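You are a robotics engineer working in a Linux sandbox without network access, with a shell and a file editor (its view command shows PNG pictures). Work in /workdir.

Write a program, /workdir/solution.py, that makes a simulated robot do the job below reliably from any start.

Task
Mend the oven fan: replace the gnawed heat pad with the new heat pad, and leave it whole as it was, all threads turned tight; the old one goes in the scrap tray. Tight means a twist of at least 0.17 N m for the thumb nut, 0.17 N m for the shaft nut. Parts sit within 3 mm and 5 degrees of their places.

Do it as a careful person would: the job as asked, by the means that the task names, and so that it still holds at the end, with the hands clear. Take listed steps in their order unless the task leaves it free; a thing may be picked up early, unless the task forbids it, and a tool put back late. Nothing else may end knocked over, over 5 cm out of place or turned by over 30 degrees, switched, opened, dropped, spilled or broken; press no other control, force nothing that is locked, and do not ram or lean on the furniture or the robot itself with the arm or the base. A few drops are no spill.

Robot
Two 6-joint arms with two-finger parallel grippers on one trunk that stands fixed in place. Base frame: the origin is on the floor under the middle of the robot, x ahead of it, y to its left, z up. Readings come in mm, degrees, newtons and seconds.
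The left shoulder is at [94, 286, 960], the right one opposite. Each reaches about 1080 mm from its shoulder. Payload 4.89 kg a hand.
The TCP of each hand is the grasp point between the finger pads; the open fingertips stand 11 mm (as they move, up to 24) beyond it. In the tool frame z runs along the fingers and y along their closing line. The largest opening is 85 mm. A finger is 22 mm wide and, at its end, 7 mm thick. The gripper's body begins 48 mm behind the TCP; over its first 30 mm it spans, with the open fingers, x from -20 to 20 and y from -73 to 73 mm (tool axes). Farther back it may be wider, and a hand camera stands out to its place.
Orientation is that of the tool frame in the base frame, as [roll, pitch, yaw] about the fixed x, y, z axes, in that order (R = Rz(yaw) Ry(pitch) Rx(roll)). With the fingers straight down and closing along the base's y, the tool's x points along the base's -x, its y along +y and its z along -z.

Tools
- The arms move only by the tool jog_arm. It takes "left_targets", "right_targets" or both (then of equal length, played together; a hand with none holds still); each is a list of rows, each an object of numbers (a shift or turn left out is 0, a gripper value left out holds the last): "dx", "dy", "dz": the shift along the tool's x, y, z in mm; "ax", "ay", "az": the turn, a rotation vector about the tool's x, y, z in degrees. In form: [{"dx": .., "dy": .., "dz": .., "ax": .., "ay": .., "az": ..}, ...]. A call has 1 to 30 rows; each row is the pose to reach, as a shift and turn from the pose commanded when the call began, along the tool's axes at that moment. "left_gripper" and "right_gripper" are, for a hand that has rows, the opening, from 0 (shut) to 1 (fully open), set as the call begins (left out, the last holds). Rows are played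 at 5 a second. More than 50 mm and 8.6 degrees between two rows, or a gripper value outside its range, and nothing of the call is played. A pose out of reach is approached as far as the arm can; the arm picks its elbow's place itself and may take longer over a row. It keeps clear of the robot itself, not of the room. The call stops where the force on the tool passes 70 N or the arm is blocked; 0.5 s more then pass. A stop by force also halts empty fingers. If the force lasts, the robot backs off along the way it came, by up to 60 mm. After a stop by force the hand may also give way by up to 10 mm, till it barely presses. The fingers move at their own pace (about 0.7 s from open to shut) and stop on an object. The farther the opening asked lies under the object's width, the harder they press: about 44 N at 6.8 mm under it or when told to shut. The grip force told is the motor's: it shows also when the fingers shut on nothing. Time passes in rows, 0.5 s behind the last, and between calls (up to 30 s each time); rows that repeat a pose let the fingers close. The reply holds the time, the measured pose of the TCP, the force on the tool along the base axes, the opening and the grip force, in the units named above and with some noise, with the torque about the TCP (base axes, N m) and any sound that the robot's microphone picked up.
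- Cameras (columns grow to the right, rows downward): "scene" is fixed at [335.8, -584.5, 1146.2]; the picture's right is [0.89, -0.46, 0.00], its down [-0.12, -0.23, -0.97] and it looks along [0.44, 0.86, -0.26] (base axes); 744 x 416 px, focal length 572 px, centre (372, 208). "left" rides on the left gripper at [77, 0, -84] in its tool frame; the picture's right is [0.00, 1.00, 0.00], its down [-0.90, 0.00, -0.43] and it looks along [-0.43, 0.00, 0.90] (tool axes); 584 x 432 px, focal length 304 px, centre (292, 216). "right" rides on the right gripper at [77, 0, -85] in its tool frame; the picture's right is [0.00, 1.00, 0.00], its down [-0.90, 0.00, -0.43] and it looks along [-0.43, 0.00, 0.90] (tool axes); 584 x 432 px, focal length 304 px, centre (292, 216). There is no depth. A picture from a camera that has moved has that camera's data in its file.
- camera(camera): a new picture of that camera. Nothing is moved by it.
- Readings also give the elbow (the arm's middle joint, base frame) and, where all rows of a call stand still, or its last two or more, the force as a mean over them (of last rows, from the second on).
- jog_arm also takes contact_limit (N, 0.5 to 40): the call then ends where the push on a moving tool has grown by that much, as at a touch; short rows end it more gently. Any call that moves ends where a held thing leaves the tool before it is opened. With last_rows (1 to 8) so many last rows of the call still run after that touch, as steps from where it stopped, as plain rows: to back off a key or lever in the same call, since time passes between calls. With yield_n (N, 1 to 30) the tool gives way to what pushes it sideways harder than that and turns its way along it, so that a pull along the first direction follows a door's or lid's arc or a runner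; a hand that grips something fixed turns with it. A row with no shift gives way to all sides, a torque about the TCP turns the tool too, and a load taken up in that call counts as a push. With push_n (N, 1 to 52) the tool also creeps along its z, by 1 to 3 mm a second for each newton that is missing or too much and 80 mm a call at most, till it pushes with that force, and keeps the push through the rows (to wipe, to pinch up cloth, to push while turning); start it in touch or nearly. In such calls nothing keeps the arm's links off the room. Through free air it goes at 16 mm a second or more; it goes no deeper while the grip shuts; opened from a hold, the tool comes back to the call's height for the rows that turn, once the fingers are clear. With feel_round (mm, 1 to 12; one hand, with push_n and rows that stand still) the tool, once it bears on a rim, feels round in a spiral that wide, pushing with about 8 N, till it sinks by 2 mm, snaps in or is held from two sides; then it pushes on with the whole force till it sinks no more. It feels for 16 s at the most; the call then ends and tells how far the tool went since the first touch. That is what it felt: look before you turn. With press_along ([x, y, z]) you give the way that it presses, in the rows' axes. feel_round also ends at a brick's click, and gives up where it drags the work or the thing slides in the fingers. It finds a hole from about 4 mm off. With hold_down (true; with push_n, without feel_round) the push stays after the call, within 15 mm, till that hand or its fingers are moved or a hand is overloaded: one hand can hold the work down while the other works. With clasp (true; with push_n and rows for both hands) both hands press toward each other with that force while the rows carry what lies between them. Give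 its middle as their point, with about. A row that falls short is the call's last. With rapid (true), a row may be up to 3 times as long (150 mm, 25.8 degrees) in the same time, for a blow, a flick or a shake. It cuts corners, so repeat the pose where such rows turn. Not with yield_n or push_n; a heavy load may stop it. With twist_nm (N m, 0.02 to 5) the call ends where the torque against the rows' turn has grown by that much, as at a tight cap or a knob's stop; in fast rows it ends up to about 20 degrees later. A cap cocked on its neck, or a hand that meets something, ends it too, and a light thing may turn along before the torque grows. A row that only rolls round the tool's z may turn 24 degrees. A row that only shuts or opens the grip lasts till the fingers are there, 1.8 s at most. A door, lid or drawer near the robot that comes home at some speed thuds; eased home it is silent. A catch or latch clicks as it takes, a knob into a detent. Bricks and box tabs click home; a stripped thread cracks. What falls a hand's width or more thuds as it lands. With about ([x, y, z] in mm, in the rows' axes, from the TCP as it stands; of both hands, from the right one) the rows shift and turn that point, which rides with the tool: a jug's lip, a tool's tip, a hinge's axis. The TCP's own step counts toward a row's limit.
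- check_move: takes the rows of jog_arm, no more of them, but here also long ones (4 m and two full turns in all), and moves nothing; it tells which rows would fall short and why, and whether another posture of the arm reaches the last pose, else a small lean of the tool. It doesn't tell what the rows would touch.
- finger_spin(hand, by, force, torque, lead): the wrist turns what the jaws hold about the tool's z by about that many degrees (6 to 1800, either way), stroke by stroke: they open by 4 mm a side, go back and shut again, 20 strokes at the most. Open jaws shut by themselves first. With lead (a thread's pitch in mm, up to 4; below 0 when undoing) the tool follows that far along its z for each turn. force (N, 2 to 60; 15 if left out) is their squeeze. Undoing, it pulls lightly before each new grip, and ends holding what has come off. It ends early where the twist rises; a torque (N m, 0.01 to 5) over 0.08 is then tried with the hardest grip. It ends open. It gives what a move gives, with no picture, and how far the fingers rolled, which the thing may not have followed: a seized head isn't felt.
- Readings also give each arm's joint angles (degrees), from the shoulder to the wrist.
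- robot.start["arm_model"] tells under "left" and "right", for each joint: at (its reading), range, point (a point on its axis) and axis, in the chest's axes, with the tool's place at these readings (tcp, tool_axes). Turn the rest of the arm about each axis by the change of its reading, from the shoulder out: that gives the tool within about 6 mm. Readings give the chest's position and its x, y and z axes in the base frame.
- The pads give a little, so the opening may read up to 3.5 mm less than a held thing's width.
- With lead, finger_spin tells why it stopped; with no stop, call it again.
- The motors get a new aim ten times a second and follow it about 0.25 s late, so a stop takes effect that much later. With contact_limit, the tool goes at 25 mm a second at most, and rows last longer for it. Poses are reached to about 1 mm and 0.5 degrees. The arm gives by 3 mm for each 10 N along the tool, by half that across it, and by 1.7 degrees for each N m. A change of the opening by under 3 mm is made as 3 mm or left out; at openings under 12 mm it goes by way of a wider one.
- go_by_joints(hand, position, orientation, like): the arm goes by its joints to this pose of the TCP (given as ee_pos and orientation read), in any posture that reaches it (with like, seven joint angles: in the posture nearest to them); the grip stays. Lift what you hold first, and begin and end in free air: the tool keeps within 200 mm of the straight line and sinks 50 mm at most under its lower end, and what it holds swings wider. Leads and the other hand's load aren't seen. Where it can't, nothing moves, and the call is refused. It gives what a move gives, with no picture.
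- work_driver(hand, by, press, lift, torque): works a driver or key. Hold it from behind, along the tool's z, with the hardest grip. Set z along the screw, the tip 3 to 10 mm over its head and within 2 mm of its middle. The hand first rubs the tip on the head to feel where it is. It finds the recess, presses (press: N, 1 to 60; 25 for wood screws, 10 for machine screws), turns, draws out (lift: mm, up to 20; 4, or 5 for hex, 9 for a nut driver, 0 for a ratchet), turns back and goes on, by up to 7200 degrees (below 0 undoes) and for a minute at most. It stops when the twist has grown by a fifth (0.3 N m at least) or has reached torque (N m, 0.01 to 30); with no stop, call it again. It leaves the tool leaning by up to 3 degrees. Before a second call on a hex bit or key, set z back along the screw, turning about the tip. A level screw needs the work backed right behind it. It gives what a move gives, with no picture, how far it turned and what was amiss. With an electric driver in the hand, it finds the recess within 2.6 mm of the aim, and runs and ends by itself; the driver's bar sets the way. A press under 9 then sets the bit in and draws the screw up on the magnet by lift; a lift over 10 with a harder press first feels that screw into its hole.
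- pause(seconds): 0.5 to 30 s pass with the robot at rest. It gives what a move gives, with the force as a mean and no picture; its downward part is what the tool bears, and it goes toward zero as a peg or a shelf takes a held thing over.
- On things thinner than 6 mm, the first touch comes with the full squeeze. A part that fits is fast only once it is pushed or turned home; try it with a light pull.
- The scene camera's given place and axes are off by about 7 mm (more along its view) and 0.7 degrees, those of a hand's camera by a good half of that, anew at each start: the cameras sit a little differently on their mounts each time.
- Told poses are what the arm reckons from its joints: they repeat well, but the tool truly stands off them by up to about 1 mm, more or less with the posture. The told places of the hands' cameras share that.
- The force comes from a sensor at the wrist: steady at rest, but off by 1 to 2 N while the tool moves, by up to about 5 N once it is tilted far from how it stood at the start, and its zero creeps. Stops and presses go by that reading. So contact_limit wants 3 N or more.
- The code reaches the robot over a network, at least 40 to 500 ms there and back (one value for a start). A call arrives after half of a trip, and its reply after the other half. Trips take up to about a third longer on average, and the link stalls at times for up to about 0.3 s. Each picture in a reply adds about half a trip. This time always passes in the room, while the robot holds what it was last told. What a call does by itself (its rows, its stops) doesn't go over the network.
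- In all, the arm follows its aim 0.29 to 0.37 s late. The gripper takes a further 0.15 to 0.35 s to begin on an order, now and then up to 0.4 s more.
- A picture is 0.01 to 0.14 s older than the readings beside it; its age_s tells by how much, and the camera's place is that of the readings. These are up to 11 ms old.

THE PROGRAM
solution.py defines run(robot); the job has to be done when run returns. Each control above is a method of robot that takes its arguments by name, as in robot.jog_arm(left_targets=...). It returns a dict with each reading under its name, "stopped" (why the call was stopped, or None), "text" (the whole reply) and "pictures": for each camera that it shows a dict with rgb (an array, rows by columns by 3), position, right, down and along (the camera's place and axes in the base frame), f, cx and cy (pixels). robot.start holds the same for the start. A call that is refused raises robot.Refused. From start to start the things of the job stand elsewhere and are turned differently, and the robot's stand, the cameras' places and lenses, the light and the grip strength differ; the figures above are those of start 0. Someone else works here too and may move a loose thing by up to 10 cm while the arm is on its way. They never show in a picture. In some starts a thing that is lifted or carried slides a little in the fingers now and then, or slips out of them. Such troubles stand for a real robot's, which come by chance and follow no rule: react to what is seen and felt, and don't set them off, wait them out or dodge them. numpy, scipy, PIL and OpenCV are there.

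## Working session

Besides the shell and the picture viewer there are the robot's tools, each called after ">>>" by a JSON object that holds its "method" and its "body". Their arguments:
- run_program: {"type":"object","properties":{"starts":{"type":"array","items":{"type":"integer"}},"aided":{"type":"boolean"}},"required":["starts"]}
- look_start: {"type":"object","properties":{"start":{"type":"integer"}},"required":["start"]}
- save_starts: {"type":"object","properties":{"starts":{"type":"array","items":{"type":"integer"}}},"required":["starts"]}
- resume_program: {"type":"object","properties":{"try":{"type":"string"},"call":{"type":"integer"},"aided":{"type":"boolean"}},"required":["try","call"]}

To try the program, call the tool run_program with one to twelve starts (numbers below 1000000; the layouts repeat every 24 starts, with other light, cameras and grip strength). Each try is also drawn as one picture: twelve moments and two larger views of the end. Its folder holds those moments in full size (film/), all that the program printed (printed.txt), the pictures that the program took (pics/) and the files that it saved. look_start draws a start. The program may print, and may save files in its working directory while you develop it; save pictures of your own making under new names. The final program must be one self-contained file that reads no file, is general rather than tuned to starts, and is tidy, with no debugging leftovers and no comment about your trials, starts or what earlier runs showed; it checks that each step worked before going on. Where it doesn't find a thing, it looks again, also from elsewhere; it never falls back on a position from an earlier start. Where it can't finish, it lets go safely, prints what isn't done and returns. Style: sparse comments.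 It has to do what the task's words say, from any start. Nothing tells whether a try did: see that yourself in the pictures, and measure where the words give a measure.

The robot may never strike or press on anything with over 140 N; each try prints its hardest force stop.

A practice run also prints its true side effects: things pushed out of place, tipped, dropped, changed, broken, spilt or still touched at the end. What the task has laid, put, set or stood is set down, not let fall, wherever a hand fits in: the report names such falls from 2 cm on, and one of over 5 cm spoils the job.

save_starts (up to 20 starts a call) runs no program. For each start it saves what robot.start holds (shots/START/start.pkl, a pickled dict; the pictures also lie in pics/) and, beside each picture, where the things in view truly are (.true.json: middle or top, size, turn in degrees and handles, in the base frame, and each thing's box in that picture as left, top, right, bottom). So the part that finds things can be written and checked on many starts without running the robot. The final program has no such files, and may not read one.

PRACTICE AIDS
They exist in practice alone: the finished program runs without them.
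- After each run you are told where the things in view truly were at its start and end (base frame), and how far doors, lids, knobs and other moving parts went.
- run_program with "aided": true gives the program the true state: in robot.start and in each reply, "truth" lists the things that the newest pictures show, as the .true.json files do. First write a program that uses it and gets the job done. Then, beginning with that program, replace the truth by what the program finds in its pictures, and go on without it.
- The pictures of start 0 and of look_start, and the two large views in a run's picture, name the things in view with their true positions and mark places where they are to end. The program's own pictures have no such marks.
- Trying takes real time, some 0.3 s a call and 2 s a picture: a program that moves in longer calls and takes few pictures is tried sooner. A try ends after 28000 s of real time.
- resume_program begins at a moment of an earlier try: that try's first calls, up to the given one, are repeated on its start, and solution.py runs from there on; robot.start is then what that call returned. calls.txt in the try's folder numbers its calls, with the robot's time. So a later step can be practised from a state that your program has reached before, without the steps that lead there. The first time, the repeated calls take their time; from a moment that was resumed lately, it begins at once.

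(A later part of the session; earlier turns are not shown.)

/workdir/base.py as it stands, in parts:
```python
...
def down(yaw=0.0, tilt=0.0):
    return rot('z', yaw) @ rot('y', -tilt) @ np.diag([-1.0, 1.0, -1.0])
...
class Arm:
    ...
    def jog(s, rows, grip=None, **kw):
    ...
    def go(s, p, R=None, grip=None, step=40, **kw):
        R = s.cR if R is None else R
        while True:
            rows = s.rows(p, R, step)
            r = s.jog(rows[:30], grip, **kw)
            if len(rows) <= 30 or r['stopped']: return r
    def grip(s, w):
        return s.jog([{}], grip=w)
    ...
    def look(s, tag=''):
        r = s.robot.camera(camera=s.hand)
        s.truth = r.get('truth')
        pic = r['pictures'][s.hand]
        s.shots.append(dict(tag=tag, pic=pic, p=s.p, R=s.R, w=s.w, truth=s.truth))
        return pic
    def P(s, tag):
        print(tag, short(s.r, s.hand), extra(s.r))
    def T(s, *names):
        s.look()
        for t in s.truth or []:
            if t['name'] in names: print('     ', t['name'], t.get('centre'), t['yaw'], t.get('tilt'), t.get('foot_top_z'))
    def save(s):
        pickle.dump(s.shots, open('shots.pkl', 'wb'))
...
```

>>> {"method": "resume_program", "body": {"try": "005_start0", "call": 78, "aided": true}}

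```text
start 0: the program ran to its end; ended at 406 s after 64 calls; force stops 0; side effects: fan nut is still touched; picture: runs/007_start0/film.png
truly, at the start (base frame, mm): new heat pad middle [715.0, 146.0, 746.0], turned 67.0 degrees; clamp plate middle [818.0, 247.0, 831.0], turned -90.0 degrees; fan impeller middle [818.0, 247.0, 859.0], turned -90.0 degrees; thumb nut middle [818.0, 299.0, 833.0], turned -90.0 degrees; thumb nut middle [818.0, 195.0, 833.0], turned -90.0 degrees; shaft nut middle [818.0, 247.0, 877.0], turned -90.0 degrees; gnawed heat pad middle [818.0, 247.0, 816.0], turned -90.0 degrees; scrap tray top [827.0, -40.0, 744.0], turned -90.0 degrees
truly, at the end (base frame, mm): new heat pad middle [715.0, 146.0, 746.0], turned 67.0 degrees; clamp plate middle [818.0, 247.0, 831.0], turned -90.0 degrees; fan impeller middle [801.0, 470.0, 749.0], turned -89.0 degrees; thumb nut middle [818.0, 299.0, 833.0], turned -90.0 degrees; thumb nut middle [818.0, 195.0, 833.0], turned -90.0 degrees; shaft nut middle [690.0, 330.0, 749.0], turned -115.0 degrees; gnawed heat pad middle [818.0, 247.0, 816.0], turned -90.0 degrees; scrap tray top [827.0, -40.0, 744.0], turned -90.0 degrees; oven fan leaflet middle [1096.0, 306.0, 873.0], turned -80.0 degrees; scrap tray middle [827.0, -40.0, 752.0], turned -90.0 degrees
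put t=344.4 p=[690.4, 330.2, 769.8] o=[180.0, -0.1, -179.8] f=[-0.2, -0.8, 0.0] m=[0.08, -0.08, 0.01] w=24.5 g=43.7 stopped in row 8 (left hand): the force on the tool changed by as much as was asked; the commanded pose now lies on the row's line, as far a
      shaft nut [690.0, 330.0, 749.0] -115.0 0 [740.0, 759.0]
at hub t=354.3 p=[817.6, 246.5, 879.9] o=[-180.0, -0.1, 179.7] f=[-0.5, -0.3, 0.2] m=[0.04, -0.06, 0.0] w=45.2 g=0.1 
grip hub t=355.9 p=[817.6, 246.5, 880.0] o=[-180.0, -0.1, 179.7] f=[-0.7, -0.3, 0.0] m=[0.06, -0.08, 0.0] w=26.9 g=43.8 
lift hub t=359.1 p=[817.9, 246.6, 915.2] o=[-180.0, -0.1, 179.7] f=[-0.6, -0.3, -2.2] m=[0.01, -0.09, -0.01] w=26.9 g=43.9 
      fan impeller [818.0, 247.0, 894.0] -90.0 0 [885.0, 903.0]
put t=366.6 p=[800.7, 470.3, 770.0] o=[179.9, 0.0, -179.8] f=[-0.4, -0.9, 0.1] m=[0.16, -0.08, 0.0] w=26.9 g=43.5 stopped in row 9 (left hand): the force on the tool changed by as much as was asked; the commanded pose now lies on the row's line, as far a
      fan impeller [801.0, 470.0, 749.0] -89.0 0 [740.0, 758.0]
at nut t=404.0 p=[818.2, 299.0, 852.8] o=[179.7, 0.0, -90.0] f=[-0.4, -0.7, -0.1] m=[0.09, -0.08, 0.0] w=39.4 g=0.0 
      thumb nut [818.0, 299.0, 833.0] -90.0 0 [826.0, 840.0]
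      thumb nut [818.0, 195.0, 833.0] -90.0 0 [826.0, 840.0]
grip t=405.6 p=[818.2, 299.0, 853.0] o=[179.8, 0.0, -90.0] f=[0.9, -0.8, -0.4] m=[0.13, 0.04, 0.01] w=24.8 g=39.4 
      thumb nut [818.0, 299.0, 833.0] -90.0 0 [826.0, 840.0]
      thumb nut [818.0, 195.0, 833.0] -90.0 0 [826.0, 840.0]
```

```bash
cd /workdir; d=$(ls -d runs/* | tail -1); cat $d/printed.txt; cat > sm.py <<'E'
import sys,pickle,cv2,numpy as np
# sm.py run cols scale idx...
sh=pickle.load(open(sys.argv[1]+'/shots.pkl','rb')); cols=int(sys.argv[2]); sc=float(sys.argv[3])
idx=[]
for a in sys.argv[4:]:
    if ':' in a: idx+=list(range(len(sh)))[slice(*[int(x) if x else None for x in a.split(':')])]
    else: idx.append(int(a))
idx=idx or range(len(sh))
ims=[]
for i in idx:
    im=sh[i]['pic']['rgb'][:,:,::-1].copy(); im=cv2.resize(im,None,fx=sc,fy=sc,interpolation=cv2.INTER_CUBIC if sc>1 else cv2.INTER_AREA)
    cv2.putText(im,f"{i} {sh[i]['tag']}",(5,18),0,0.55,(0,255,255),1); ims.append(im)
while len(ims)%cols: ims.append(ims[0]*0)
cv2.imwrite('m.png',np.vstack([np.hstack(ims[i:i+cols]) for i in range(0,len(ims),cols)]))
E
python3 sm.py $d 5 0.66
```

```text
put t=344.4 p=[690.4, 330.2, 769.8] o=[180.0, -0.1, -179.8] f=[-0.2, -0.8, 0.0] m=[0.08, -0.08, 0.01] w=24.5 g=43.7 stopped in row 8 (left hand): the force on the tool changed by as much as was asked; the commanded pose now lies on the row's line, as far a
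      shaft nut [690.0, 330.0, 749.0] -115.0 0 [740.0, 759.0]
at hub t=354.3 p=[817.6, 246.5, 879.9] o=[-180.0, -0.1, 179.7] f=[-0.5, -0.3, 0.2] m=[0.04, -0.06, 0.0] w=45.2 g=0.1 
grip hub t=355.9 p=[817.6, 246.5, 880.0] o=[-180.0, -0.1, 179.7] f=[-0.7, -0.3, 0.0] m=[0.06, -0.08, 0.0] w=26.9 g=43.8 
lift hub t=359.1 p=[817.9, 246.6, 915.2] o=[-180.0, -0.1, 179.7] f=[-0.6, -0.3, -2.2] m=[0.01, -0.09, -0.01] w=26.9 g=43.9 
      fan impeller [818.0, 247.0, 894.0] -90.0 0 [885.0, 903.0]
put t=366.6 p=[800.7, 470.3, 770.0] o=[179.9, 0.0, -179.8] f=[-0.4, -0.9, 0.1] m=[0.16, -0.08, 0.0] w=26.9 g=43.5 stopped in row 9 (left hand): the force on the tool changed by as much as was asked; the commanded pose now lies on the row's line, as far a
      fan impeller [801.0, 470.0, 749.0] -89.0 0 [740.0, 758.0]
at nut t=404.0 p=[818.2, 299.0, 852.8] o=[179.7, 0.0, -90.0] f=[-0.4, -0.7, -0.1] m=[0.09, -0.08, 0.0] w=39.4 g=0.0 
      thumb nut [818.0, 299.0, 833.0] -90.0 0 [826.0, 840.0]
      thumb nut [818.0, 195.0, 833.0] -90.0 0 [826.0, 840.0]
grip t=405.6 p=[818.2, 299.0, 853.0] o=[179.8, 0.0, -90.0] f=[0.9, -0.8, -0.4] m=[0.13, 0.04, 0.01] w=24.8 g=39.4 
      thumb nut [818.0, 299.0, 833.0] -90.0 0 [826.0, 840.0]
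      thumb nut [818.0, 195.0, 833.0] -90.0 0 [826.0, 840.0]
```

View /workdir/m.png

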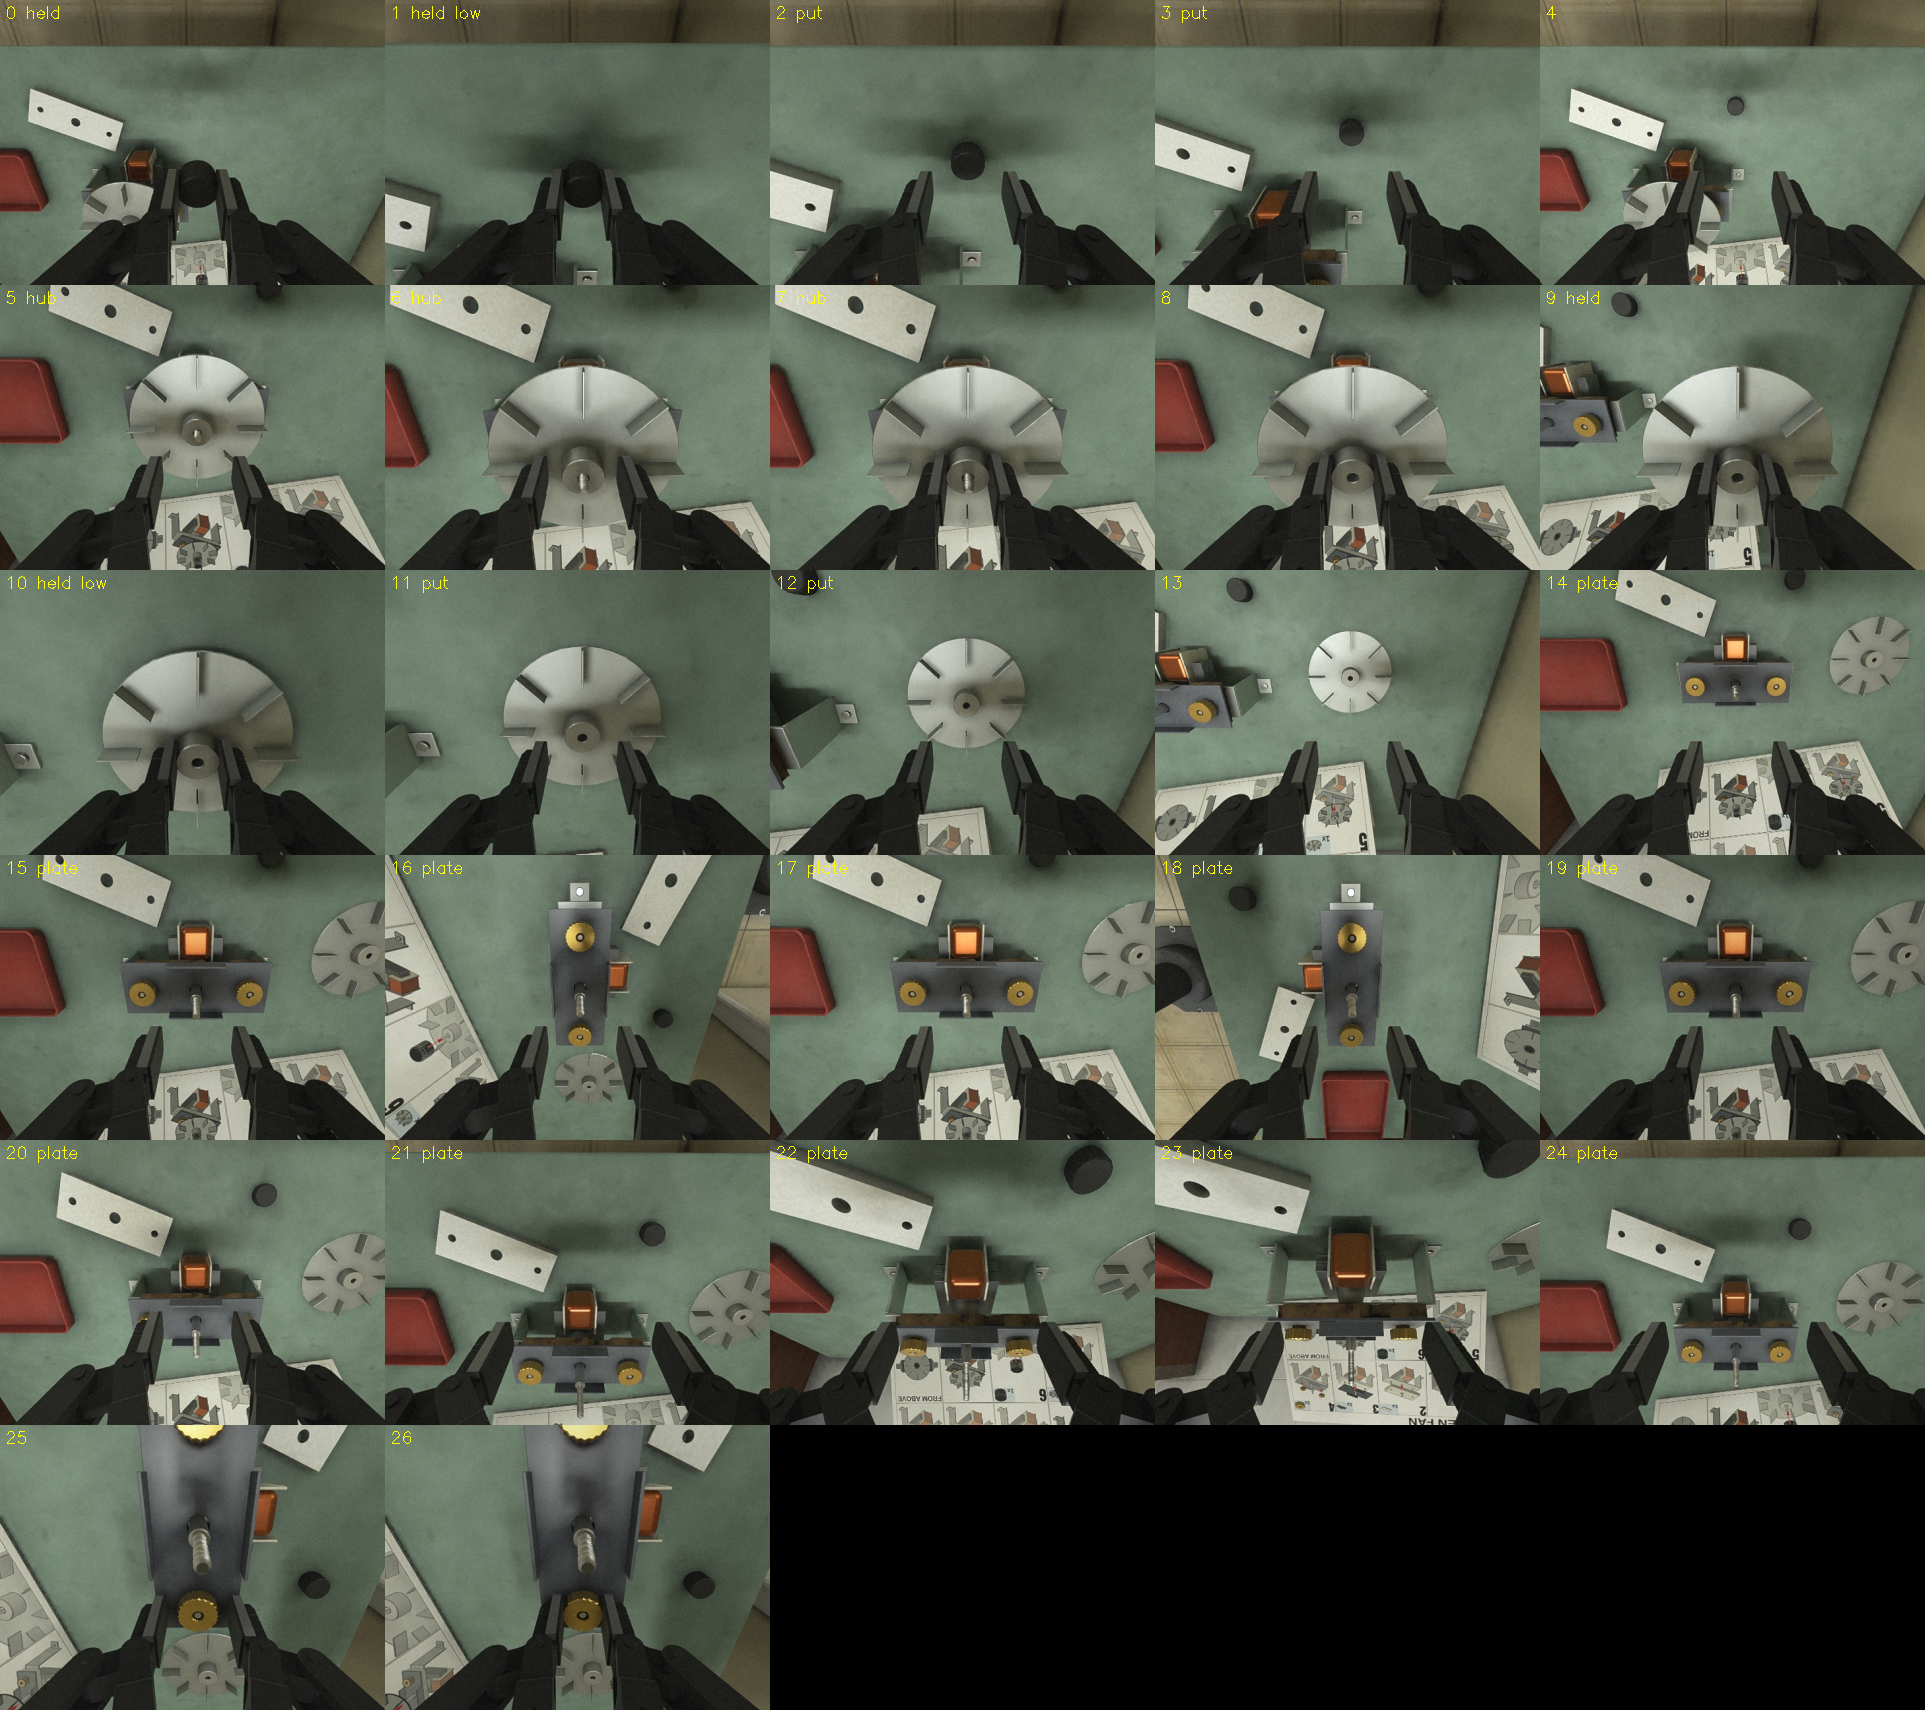

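```bash
cd /workdir; cat >> base.py <<'E'
def roll(L, deg, dz=0.0, step=23, **kw):
    n=int(np.ceil(abs(deg)/step))
    return L.jog([dict(az=-deg*k/n, dz=dz*k/n) for k in range(1,n+1)], **kw)
E
cat base.py > solution.py; cat >> solution.py <<'E'
def run(robot):
    L = Arm(robot, 'left')
    L.grip(33); L.P('open')
    for i in range(5):
        roll(L,-46,contact_limit=5); L.P('back')
    for k in range(12):
        L.grip(10); L.P('grip')
        roll(L,280,dz=-280/360*0.8); L.P('turn')
        z=L.p[2]; p=L.cp.copy()
        L.jog([dict(dz=-1.0),dict(dz=-2.0),dict(dz=-2.0),dict(dz=-2.0)]); L.P('pull')
        L.T('thumb nut')
        if L.p[2]-z>1.5 and L.f[2]>-2.5: break
        L.jog([dict(dz=2.0)])
        L.grip(33); L.P('open')
        roll(L,-280); L.P('back')
    L.jog([dict(dz=-10)]); L.P('up');L.T('thumb nut')
    L.save()
E
tail -2 runs/007_start0/calls.txt
```

```text
141 405.6 s jog_arm
142 405.6 s camera
```

>>> {"method": "resume_program", "body": {"try": "007_start0", "call": 141, "aided": true}}

```text
start 0: the program ran to its end; ended at 516 s after 68 calls; force stops 0; side effects: fan nut is still touched; picture: runs/008_start0/film.png
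truly, at the start (base frame, mm): new heat pad middle [715.0, 146.0, 746.0], turned 67.0 degrees; clamp plate middle [818.0, 247.0, 831.0], turned -90.0 degrees; fan impeller middle [818.0, 247.0, 859.0], turned -90.0 degrees; thumb nut middle [818.0, 299.0, 833.0], turned -90.0 degrees; thumb nut middle [818.0, 195.0, 833.0], turned -90.0 degrees; shaft nut middle [818.0, 247.0, 877.0], turned -90.0 degrees; gnawed heat pad middle [818.0, 247.0, 816.0], turned -90.0 degrees; scrap tray top [827.0, -40.0, 744.0], turned -90.0 degrees
truly, at the end (base frame, mm): new heat pad middle [715.0, 146.0, 746.0], turned 67.0 degrees; clamp plate middle [818.0, 247.0, 831.0], turned -90.0 degrees; fan impeller middle [801.0, 470.0, 749.0], turned -89.0 degrees; thumb nut middle [819.0, 298.0, 852.0], turned -141.0 degrees; thumb nut middle [818.0, 195.0, 833.0], turned -90.0 degrees; shaft nut middle [690.0, 330.0, 749.0], turned -115.0 degrees; gnawed heat pad middle [818.0, 247.0, 816.0], turned -90.0 degrees; scrap tray top [827.0, -40.0, 744.0], turned -90.0 degrees; oven fan leaflet middle [1096.0, 306.0, 873.0], turned -80.0 degrees; scrap tray middle [827.0, -40.0, 752.0], turned -90.0 degrees
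23.1 g=43.9 
      thumb nut [818.0, 299.0, 837.0] 117.0 0 [830.0, 844.0]
      thumb nut [818.0, 195.0, 833.0] -90.0 0 [826.0, 840.0]
open t=481.0 p=[818.2, 298.6, 856.7] o=[-179.9, 0.0, -39.9] f=[-0.5, -0.5, -0.6] m=[0.06, -0.07, -0.03] w=33.3 g=0.1 
back t=484.3 p=[818.4, 298.8, 856.2] o=[-179.7, 0.1, 40.0] f=[-0.7, -0.6, -0.9] m=[0.07, -0.1, 0.0] w=33.3 g=0.1 
grip t=485.6 p=[818.5, 298.7, 856.3] o=[-179.7, 0.1, 40.0] f=[-0.3, -1.1, -0.7] m=[0.06, -0.14, 0.02] w=24.5 g=43.9 
turn t=488.9 p=[818.2, 298.7, 856.7] o=[-180.0, -0.1, -40.1] f=[-1.0, -0.4, -0.5] m=[0.07, -0.11, -0.03] w=23.1 g=43.8 
pull t=490.5 p=[818.2, 298.7, 856.8] o=[-180.0, -0.1, -40.1] f=[-1.0, -0.4, -6.3] m=[0.05, -0.12, 0.01] w=23.1 g=44.3 
      thumb nut [818.0, 299.0, 838.0] 29.0 0 [831.0, 845.0]
      thumb nut [818.0, 195.0, 833.0] -90.0 0 [826.0, 840.0]
open t=492.8 p=[818.2, 298.7, 856.8] o=[-179.9, -0.1, -40.1] f=[-0.7, -0.7, -0.6] m=[0.1, -0.08, -0.01] w=33.3 g=0.1 
back t=496.4 p=[818.2, 298.6, 856.6] o=[-179.7, 0.1, 40.1] f=[-0.9, -0.6, -0.6] m=[0.08, -0.13, -0.01] w=33.3 g=0.0 
grip t=497.7 p=[818.3, 298.4, 856.7] o=[-179.7, 0.1, 40.1] f=[-0.1, -1.2, -0.6] m=[0.02, -0.13, 0.01] w=24.5 g=44.3 
turn t=501.0 p=[818.5, 298.6, 857.7] o=[-180.0, 0.0, -40.0] f=[-0.5, -1.1, -1.0] m=[0.15, -0.09, 0.0] w=23.1 g=44.4 
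pull t=502.5 p=[818.6, 298.7, 858.9] o=[-180.0, 0.0, -40.1] f=[-0.9, -0.8, -1.4] m=[0.1, -0.14, 0.0] w=23.1 g=43.5 
      thumb nut [818.0, 299.0, 841.0] -62.0 0 [834.0, 848.0]
      thumb nut [818.0, 195.0, 833.0] -90.0 0 [826.0, 840.0]
open t=504.9 p=[818.4, 298.6, 857.8] o=[-180.0, 0.0, -40.1] f=[-0.9, -0.8, -1.0] m=[0.11, -0.13, 0.01] w=32.6 g=0.0 
back t=508.4 p=[818.4, 298.5, 857.8] o=[-179.8, 0.2, 40.0] f=[-0.8, -0.9, -0.7] m=[0.11, -0.12, -0.03] w=32.6 g=0.1 
grip t=509.8 p=[818.4, 298.5, 857.8] o=[-179.8, 0.2, 40.0] f=[-0.7, -0.8, -0.6] m=[0.1, -0.1, -0.03] w=24.5 g=43.8 
turn t=513.1 p=[818.4, 298.6, 857.9] o=[179.8, 0.0, -40.0] f=[-1.1, -0.6, -0.3] m=[0.09, -0.11, -0.01] w=24.5 g=44.3 
pull t=514.6 p=[818.5, 298.6, 859.8] o=[179.8, 0.0, -40.1] f=[-0.7, -0.9, -1.4] m=[0.12, -0.11, -0.02] w=24.5 g=44.1 
      thumb nut [818.0, 298.0, 841.0] -141.0 0 [834.0, 848.0]
      thumb nut [818.0, 195.0, 833.0] -90.0 0 [826.0, 840.0]
up t=515.6 p=[818.5, 298.6, 870.3] o=[179.8, -0.1, -40.1] f=[-1.0, -0.7, -1.1] m=[0.11, -0.14, -0.01] w=24.5 g=43.7 
      thumb nut [819.0, 298.0, 852.0] -141.0 0 [845.0, 859.0]
      thumb nut [818.0, 195.0, 833.0] -90.0 0 [826.0, 840.0]
```

```bash
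cd /workdir; d=$(ls -d runs/* | tail -1); grep -v "195.0, 833" $d/printed.txt | head -40
```

```text
open t=406.9 p=[818.2, 299.1, 852.7] o=[179.7, 0.0, -90.0] f=[-0.3, -0.7, -0.2] m=[0.08, -0.06, 0.01] w=32.6 g=0.0 
back t=408.0 p=[818.1, 299.1, 852.6] o=[179.8, 0.0, -136.0] f=[-0.3, -0.7, -0.5] m=[0.08, -0.04, 0.03] w=32.6 g=0.1 
back t=409.1 p=[818.4, 299.2, 852.5] o=[179.8, 0.0, 178.0] f=[-0.2, -0.7, -0.5] m=[0.09, -0.04, 0.0] w=32.6 g=0.2 
back t=410.3 p=[818.2, 299.0, 852.8] o=[-179.8, -0.1, 132.0] f=[-0.5, -0.6, -0.4] m=[0.08, -0.07, -0.01] w=32.6 g=0.1 
back t=411.4 p=[818.2, 299.0, 852.7] o=[-179.8, -0.1, 86.2] f=[-0.2, -0.6, -0.4] m=[0.06, -0.02, -0.02] w=32.6 g=0.0 
back t=412.5 p=[818.1, 299.0, 852.6] o=[-179.8, -0.1, 40.2] f=[-0.5, -0.7, -0.3] m=[0.08, -0.09, 0.0] w=32.6 g=0.1 
grip t=413.9 p=[818.3, 298.8, 852.7] o=[-179.8, -0.1, 40.1] f=[-0.2, -1.4, -0.2] m=[-0.11, -0.26, -0.07] w=24.8 g=43.7 
turn t=417.2 p=[818.5, 298.6, 853.7] o=[-180.0, -0.1, -39.9] f=[-0.4, -0.6, -0.2] m=[0.09, -0.09, -0.03] w=24.8 g=44.0 
pull t=418.7 p=[818.5, 298.6, 853.7] o=[-180.0, -0.1, -39.9] f=[-0.8, -0.9, -5.8] m=[0.11, -0.15, 0.02] w=24.8 g=43.9 
      thumb nut [818.0, 299.0, 834.0] -170.0 0 [827.0, 841.0]
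open t=421.0 p=[818.5, 298.6, 853.7] o=[-180.0, -0.1, -39.9] f=[-0.5, -0.8, -0.5] m=[0.12, -0.08, -0.01] w=33.7 g=0.2 
back t=424.4 p=[819.0, 299.1, 853.2] o=[-179.7, 0.0, 40.1] f=[-0.6, -0.8, -0.7] m=[0.09, -0.1, -0.03] w=33.7 g=0.1 
grip t=425.7 p=[819.0, 299.1, 853.4] o=[-179.7, 0.0, 40.1] f=[-0.1, -1.0, -0.4] m=[0.11, -0.1, -0.04] w=23.1 g=43.9 
turn t=429.0 p=[818.9, 298.3, 854.2] o=[179.9, -0.2, -40.0] f=[1.5, -4.2, -0.2] m=[0.12, -0.06, -0.03] w=23.1 g=43.8 
pull t=430.5 p=[818.9, 298.3, 854.2] o=[179.9, -0.2, -39.9] f=[3.9, -2.5, -4.9] m=[0.08, -0.05, -0.01] w=23.1 g=43.8 
      thumb nut [818.0, 299.0, 834.0] 118.0 0 [827.0, 841.0]
open t=432.9 p=[818.0, 298.8, 854.2] o=[179.9, -0.2, -39.8] f=[-0.6, -0.8, -0.2] m=[0.1, -0.09, 0.0] w=33.3 g=0.0 
back t=436.2 p=[818.0, 298.8, 853.9] o=[-179.8, -0.1, 39.9] f=[-0.6, -0.9, -0.4] m=[0.12, -0.08, 0.0] w=33.3 g=0.2 
grip t=437.7 p=[818.2, 298.4, 854.0] o=[-179.8, -0.1, 39.9] f=[0.6, -2.4, -0.1] m=[0.15, -0.07, 0.01] w=24.5 g=44.1 
turn t=441.2 p=[818.5, 298.5, 854.7] o=[180.0, 0.0, -39.8] f=[-0.6, -1.1, -0.5] m=[0.11, -0.11, 0.0] w=23.1 g=44.0 
pull t=442.8 p=[818.5, 298.5, 854.7] o=[180.0, 0.0, -40.0] f=[-0.6, -0.7, -5.8] m=[0.08, -0.11, 0.01] w=23.1 g=43.6 
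      thumb nut [818.0, 299.0, 835.0] 27.0 0 [828.0, 842.0]
open t=445.1 p=[818.5, 298.5, 854.7] o=[180.0, 0.0, -40.0] f=[-0.6, -0.6, -0.5] m=[0.06, -0.08, -0.02] w=33.3 g=0.1 
back t=448.4 p=[818.5, 298.9, 854.5] o=[-179.8, 0.1, 40.0] f=[-0.9, -0.6, -0.7] m=[0.08, -0.14, -0.01] w=33.3 g=0.0 
grip t=449.9 p=[818.6, 298.8, 854.6] o=[-179.8, 0.1, 40.0] f=[-0.3, -1.5, -0.6] m=[0.13, -0.1, 0.0] w=24.5 g=44.0 
turn t=453.4 p=[818.3, 298.5, 855.2] o=[-179.8, 0.0, -39.8] f=[-0.6, -0.6, -0.5] m=[0.07, -0.13, -0.03] w=23.1 g=44.0 
pull t=454.9 p=[818.3, 298.6, 855.2] o=[-179.9, 0.0, -39.9] f=[-0.6, -0.6, -6.0] m=[0.07, -0.11, -0.01] w=23.1 g=43.7 
      thumb nut [818.0, 299.0, 836.0] -63.0 0 [829.0, 843.0]
open t=457.1 p=[818.3, 298.5, 855.3] o=[-179.8, 0.0, -39.9] f=[-0.7, -0.5, -0.6] m=[0.07, -0.11, -0.01] w=33.3 g=0.0 
back t=460.4 p=[818.6, 298.9, 855.1] o=[-180.0, 0.1, 39.9] f=[-0.9, -0.6, -0.3] m=[0.07, -0.13, -0.03] w=33.3 g=0.1 
grip t=461.9 p=[818.6, 299.0, 855.2] o=[-180.0, 0.1, 39.9] f=[-1.0, -0.5, -0.2] m=[0.06, -0.12, 0.0] w=24.5 g=44.1 
turn t=465.2 p=[818.6, 298.3, 855.9] o=[-179.8, 0.0, -39.9] f=[-0.8, -1.6, -1.0] m=[0.12, -0.12, -0.04] w=23.1 g=43.6 
pull t=466.8 p=[818.5, 298.2, 855.9] o=[-179.7, 0.0, -40.0] f=[3.3, -2.7, -5.5] m=[0.18, -0.22, -0.04] w=23.1 g=44.0 
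      thumb nut [818.0, 299.0, 837.0] -153.0 0 [830.0, 844.0]
open t=469.1 p=[818.6, 298.3, 855.9] o=[179.8, -0.1, -40.0] f=[-0.8, -0.9, -1.1] m=[0.12, -0.11, -0.02] w=33.3 g=0.0 
back t=472.4 p=[818.2, 298.8, 855.8] o=[-180.0, 0.0, 40.1] f=[-0.7, -0.7, -0.9] m=[0.08, -0.1, -0.02] w=33.3 g=0.1 
grip t=473.8 p=[818.3, 298.5, 855.9] o=[-179.9, 0.0, 40.1] f=[0.2, -1.8, -0.6] m=[0.09, -0.1, 0.01] w=24.5 g=43.8 
turn t=477.1 p=[818.2, 298.6, 856.6] o=[-179.9, 0.0, -39.9] f=[-0.6, -0.6, -0.3] m=[0.06, -0.07, -0.04] w=23.1 g=43.9 
pull t=478.6 p=[818.2, 298.6, 856.6] o=[-179.9, 0.0, -39.9] f=[-0.5, -0.6, -3.2] m=[0.06, -0.07, -0.01] w=23.1 g=43.9 
      thumb nut [818.0, 299.0, 837.0] 117.0 0 [830.0, 844.0]
```

```bash
cd /workdir; cat >> base.py <<'E'
def yaw_to(L, yaw):
    cur=np.degrees(np.arctan2(-L.cR[1,0],-L.cR[0,0]))
    if abs(yaw-cur)>1: roll(L,yaw-cur)
def put(L,xy,z,yaw,w,safe=930):
    L.go((L.cp[0],L.cp[1],safe)); yaw_to(L,yaw)
    L.go((*xy,safe),down(yaw)); L.look('held')
    L.go((*xy,z+12),down(yaw)); L.look('held low')
    L.go((*xy,z-8),step=2,contact_limit=3); L.P('put')
    L.grip(w); L.go((*xy,800)); L.look('put'); L.go((*xy,860)); L.look('put'); L.go((*xy,safe))
E
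cat base.py > solution.py; cat >> solution.py <<'E'
def run(robot):
    L = Arm(robot, 'left')
    put(L,(690,400),766,0,45)
    L.go((818,195,930),down(0),grip=36); L.look('one nut'); yaw_to(L,-140)
    L.go((818,195,853),down(-140),step=5,contact_limit=4); L.P('at nut')
    for k in range(12):
        L.grip(10)
        roll(L,280,dz=-280/360*1.0); L.P('turn')
        z=L.p[2]; f=L.f[2]
        L.jog([dict(dz=-1.5),dict(dz=-3.0),dict(dz=-3.0),dict(dz=-3.0)]); L.P('pull')
        if L.p[2]-z>1.2 and L.f[2]>f-2.5: break
        L.jog([dict(dz=3.0)])
        L.grip(33)
        roll(L,-280)
    put(L,(690,470),766,0,45)
    for p,y in [((818,247,1000),0),((818,247,930),0),((818,247,930),-90),((818,247,930),90)]:
        L.go(p); yaw_to(L,y); L.go(p,down(y)); L.look('plate')
    L.grip(75)
    L.go((818,247,848),step=5,contact_limit=4); L.P('at plate'); L.look('at plate')
    L.grip(40); L.P('grip'); L.look('plate held')
    L.go((818,247,910),step=3,contact_limit=15); L.P('lift'); L.T('clamp plate','gnawed heat pad')
    put(L,(790,570),765,0,75,safe=950); L.T('clamp plate')
    for p,y in [((818,247,1000),0),((818,247,930),0),((818,247,930),-90),((818,247,930),90)]:
        L.go(p); yaw_to(L,y); L.go(p,down(y)); L.look('old pad')
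    L.go((818,247,833),step=5,contact_limit=4); L.P('at pad'); L.look('at pad')
    L.grip(45); L.P('grip'); L.look('pad held')
    L.go((818,247,910),step=3,contact_limit=15); L.P('lift'); L.T('clamp plate','gnawed heat pad')
    put(L,(827,-30),768,90,70,safe=950); L.T('gnawed heat pad')
    for p,y in [((818,247,1000),0),((818,247,930),0),((818,247,930),-90),((818,247,930),90),((818,247,930),0)]:
        L.go(p); yaw_to(L,y); L.go(p,down(y)); L.look('bare')
    L.grip(85)
    for p,R in [((720,247,900),down(0)),((730,247,860),down(0,30)),((730,247,850),down(0,45)),((720,247,930),down(0))]:
        L.go(p,R); L.look('bare')
    L.save()
E
tail -2 runs/008_start0/calls.txt
```

```text
208 515.6 s jog_arm
209 515.7 s camera
```

```bash
cd /workdir; sed -i 's/put(L,(690,400)/put(L,(640,270)/; s/put(L,(690,470)/put(L,(690,270)/; s/put(L,(790,570),765,0,75/put(L,(670,460),765,90,75/' solution.py
```

```text
(no output)
```

>>> {"method": "resume_program", "body": {"try": "008_start0", "call": 208, "aided": true}}

```text
start 0: the program ran to its end; ended at 745 s after 171 calls; force stops 0; side effects: fan nut on the floor; picture: runs/009_start0/film.png
truly, at the start (base frame, mm): new heat pad middle [715.0, 146.0, 746.0], turned 67.0 degrees; clamp plate middle [818.0, 247.0, 831.0], turned -90.0 degrees; fan impeller middle [818.0, 247.0, 859.0], turned -90.0 degrees; thumb nut middle [818.0, 299.0, 833.0], turned -90.0 degrees; thumb nut middle [818.0, 195.0, 833.0], turned -90.0 degrees; shaft nut middle [818.0, 247.0, 877.0], turned -90.0 degrees; gnawed heat pad middle [818.0, 247.0, 816.0], turned -90.0 degrees; scrap tray top [827.0, -40.0, 744.0], turned -90.0 degrees
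truly, at the end (base frame, mm): new heat pad middle [715.0, 146.0, 746.0], turned 67.0 degrees; clamp plate middle [670.0, 460.0, 748.0], turned -90.0 degrees; fan impeller middle [801.0, 470.0, 749.0], turned -89.0 degrees; thumb nut middle [690.0, 270.0, 747.0], turned 158.0 degrees; shaft nut middle [690.0, 330.0, 749.0], turned -115.0 degrees; gnawed heat pad middle [827.0, -30.0, 750.0], turned -90.0 degrees; scrap tray top [827.0, -40.0, 744.0], turned -90.0 degrees; scrap tray middle [827.0, -40.0, 752.0], turned -90.0 degrees; oven fan leaflet middle [1096.0, 306.0, 873.0], turned -80.0 degrees
.5] m=[0.12, -0.23, -0.03] w=23.1 g=44.0 
pull t=604.8 p=[818.1, 194.6, 857.8] o=[179.8, -0.1, -39.9] f=[-1.0, -4.3, -6.2] m=[0.13, -0.23, -0.02] w=23.1 g=43.6 
turn t=615.2 p=[818.2, 194.6, 858.4] o=[180.0, 0.0, -39.7] f=[-2.4, -3.6, -0.6] m=[0.16, -0.14, -0.04] w=23.1 g=43.6 
pull t=616.7 p=[818.2, 194.6, 858.4] o=[180.0, 0.0, -39.6] f=[-0.9, -4.1, -6.6] m=[0.16, -0.19, -0.04] w=23.1 g=43.8 
turn t=626.9 p=[818.2, 194.8, 859.7] o=[179.8, -0.1, -39.7] f=[0.5, -3.2, -0.9] m=[0.06, -0.16, -0.01] w=23.1 g=43.8 
pull t=628.4 p=[818.5, 195.1, 862.1] o=[179.8, 0.0, -39.9] f=[-1.1, -0.9, -1.3] m=[0.1, -0.16, -0.02] w=23.1 g=43.9 
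put t=637.2 p=[689.7, 270.0, 767.7] o=[179.9, 0.1, -179.8] f=[-0.6, -1.0, -0.2] m=[0.12, -0.13, 0.01] w=23.1 g=43.7 stopped in row 9 (left hand): the force on the tool changed by as much as was asked; the commanded pose now lies on the row's line, as far a
at plate t=660.4 p=[817.7, 247.1, 847.4] o=[180.0, 0.0, -90.0] f=[-0.9, -1.1, -0.3] m=[0.15, -0.14, 0.0] w=75.1 g=0.0 
grip t=662.0 p=[817.7, 247.1, 847.7] o=[-179.9, 0.0, -90.0] f=[-1.3, -0.8, -0.2] m=[0.07, -0.18, 0.01] w=56.1 g=43.8 
lift t=667.0 p=[818.2, 247.1, 910.0] o=[180.0, 0.0, -90.0] f=[-1.0, -0.9, -3.0] m=[0.11, -0.14, -0.01] w=56.1 g=43.0 
      clamp plate [818.0, 247.0, 893.0] -90.0 0 [885.0, 901.0]
      gnawed heat pad [818.0, 247.0, 816.0] -90.0 0 [810.0, 823.0]
put t=674.5 p=[670.3, 460.1, 764.8] o=[180.0, 0.0, -90.0] f=[-1.0, -1.1, -2.4] m=[0.14, -0.14, 0.0] w=56.1 g=44.3 stopped in row 10 (left hand): the force on the tool changed by as much as was asked; the commanded pose now lies on the row's line, as far 
      clamp plate [670.0, 460.0, 748.0] -90.0 0 [740.0, 756.0]
at pad t=698.8 p=[818.4, 246.7, 833.3] o=[-180.0, 0.1, -90.1] f=[-0.9, -0.9, -0.5] m=[0.12, -0.14, 0.0] w=75.1 g=0.0 
grip t=700.2 p=[818.4, 246.7, 833.3] o=[-180.0, 0.1, -89.6] f=[-1.4, -0.7, 1.3] m=[0.29, -0.06, 0.02] w=54.1 g=35.4 
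lift t=706.2 p=[818.2, 247.1, 909.5] o=[-180.0, 0.1, -89.6] f=[-0.7, -1.1, -1.5] m=[0.14, -0.11, -0.02] w=54.1 g=35.5 
      clamp plate [670.0, 460.0, 748.0] -90.0 0 [740.0, 756.0]
      gnawed heat pad [818.0, 247.0, 893.0] -90.0 0 [886.0, 899.0]
put t=714.1 p=[826.7, -29.7, 767.5] o=[-180.0, 0.0, -90.0] f=[-1.0, -0.8, -0.3] m=[0.11, -0.13, 0.02] w=54.1 g=35.3 stopped in row 10 (left hand): the force on the tool changed by as much as was asked; the commanded pose now lies on the row's line, as far 
      gnawed heat pad [827.0, -30.0, 750.0] -90.0 0 [744.0, 757.0]
```

```bash
cd /workdir; d=$(ls -d runs/* | tail -1); head -18 $d/printed.txt;python3 sm.py $d 6 0.55
```

```text
put t=525.0 p=[640.0, 269.7, 764.2] o=[-179.9, 0.1, 179.9] f=[-0.6, -1.0, 0.2] m=[0.14, -0.12, 0.0] w=9.9 g=0.1 stopped in row 9 (left hand): the force on the tool changed by as much as was asked; the commanded pose now lies on the row's line, as far a
at nut t=537.5 p=[818.2, 195.0, 852.9] o=[-179.9, 0.1, 40.3] f=[-0.9, -0.8, -0.6] m=[0.11, -0.14, 0.0] w=36.0 g=0.0 
turn t=542.2 p=[818.5, 194.4, 853.8] o=[-179.9, -0.1, -39.8] f=[0.8, -4.8, -0.4] m=[0.12, -0.12, -0.01] w=24.8 g=43.3 
pull t=543.7 p=[818.4, 194.4, 853.8] o=[-179.8, -0.1, -39.7] f=[2.2, -5.1, -7.3] m=[0.14, -0.24, -0.02] w=24.8 g=44.1 
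turn t=554.6 p=[818.4, 194.3, 854.3] o=[179.9, -0.1, -39.8] f=[0.3, -4.4, -1.1] m=[0.01, -0.28, -0.03] w=23.1 g=43.8 
pull t=556.2 p=[818.5, 194.3, 854.3] o=[179.9, 0.1, -39.7] f=[1.8, -5.2, -6.7] m=[0.08, -0.33, -0.02] w=23.1 g=43.8 
turn t=566.4 p=[818.4, 194.6, 854.7] o=[179.8, 0.0, -39.8] f=[-1.6, -4.0, -1.1] m=[0.16, -0.08, -0.03] w=23.1 g=43.7 
pull t=567.9 p=[818.3, 194.6, 854.7] o=[179.9, -0.1, -39.7] f=[2.5, -5.1, -7.3] m=[0.18, -0.23, -0.03] w=23.1 g=43.8 
turn t=578.8 p=[818.6, 194.5, 855.9] o=[179.9, -0.1, -40.0] f=[1.0, -4.8, -0.9] m=[0.16, -0.14, -0.03] w=23.1 g=44.0 
pull t=580.3 p=[818.6, 194.5, 855.9] o=[179.9, -0.1, -39.9] f=[2.0, -5.6, -7.1] m=[0.15, -0.22, -0.03] w=23.1 g=43.8 
turn t=591.1 p=[818.4, 194.5, 857.0] o=[179.8, 0.1, -39.7] f=[-3.3, -3.2, -0.8] m=[0.12, -0.26, -0.05] w=23.1 g=43.7 
pull t=592.6 p=[818.4, 194.5, 857.1] o=[179.7, 0.1, -39.6] f=[1.1, -5.3, -7.2] m=[0.12, -0.32, -0.04] w=23.1 g=43.8 
turn t=603.2 p=[818.1, 194.6, 857.8] o=[179.8, -0.1, -40.0] f=[-2.9, -3.7, -0.5] m=[0.12, -0.23, -0.03] w=23.1 g=44.0 
pull t=604.8 p=[818.1, 194.6, 857.8] o=[179.8, -0.1, -39.9] f=[-1.0, -4.3, -6.2] m=[0.13, -0.23, -0.02] w=23.1 g=43.6 
turn t=615.2 p=[818.2, 194.6, 858.4] o=[180.0, 0.0, -39.7] f=[-2.4, -3.6, -0.6] m=[0.16, -0.14, -0.04] w=23.1 g=43.6 
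pull t=616.7 p=[818.2, 194.6, 858.4] o=[180.0, 0.0, -39.6] f=[-0.9, -4.1, -6.6] m=[0.16, -0.19, -0.04] w=23.1 g=43.8 
turn t=626.9 p=[818.2, 194.8, 859.7] o=[179.8, -0.1, -39.7] f=[0.5, -3.2, -0.9] m=[0.06, -0.16, -0.01] w=23.1 g=43.8 
pull t=628.4 p=[818.5, 195.1, 862.1] o=[179.8, 0.0, -39.9] f=[-1.1, -0.9, -1.3] m=[0.1, -0.16, -0.02] w=23.1 g=43.9 
```

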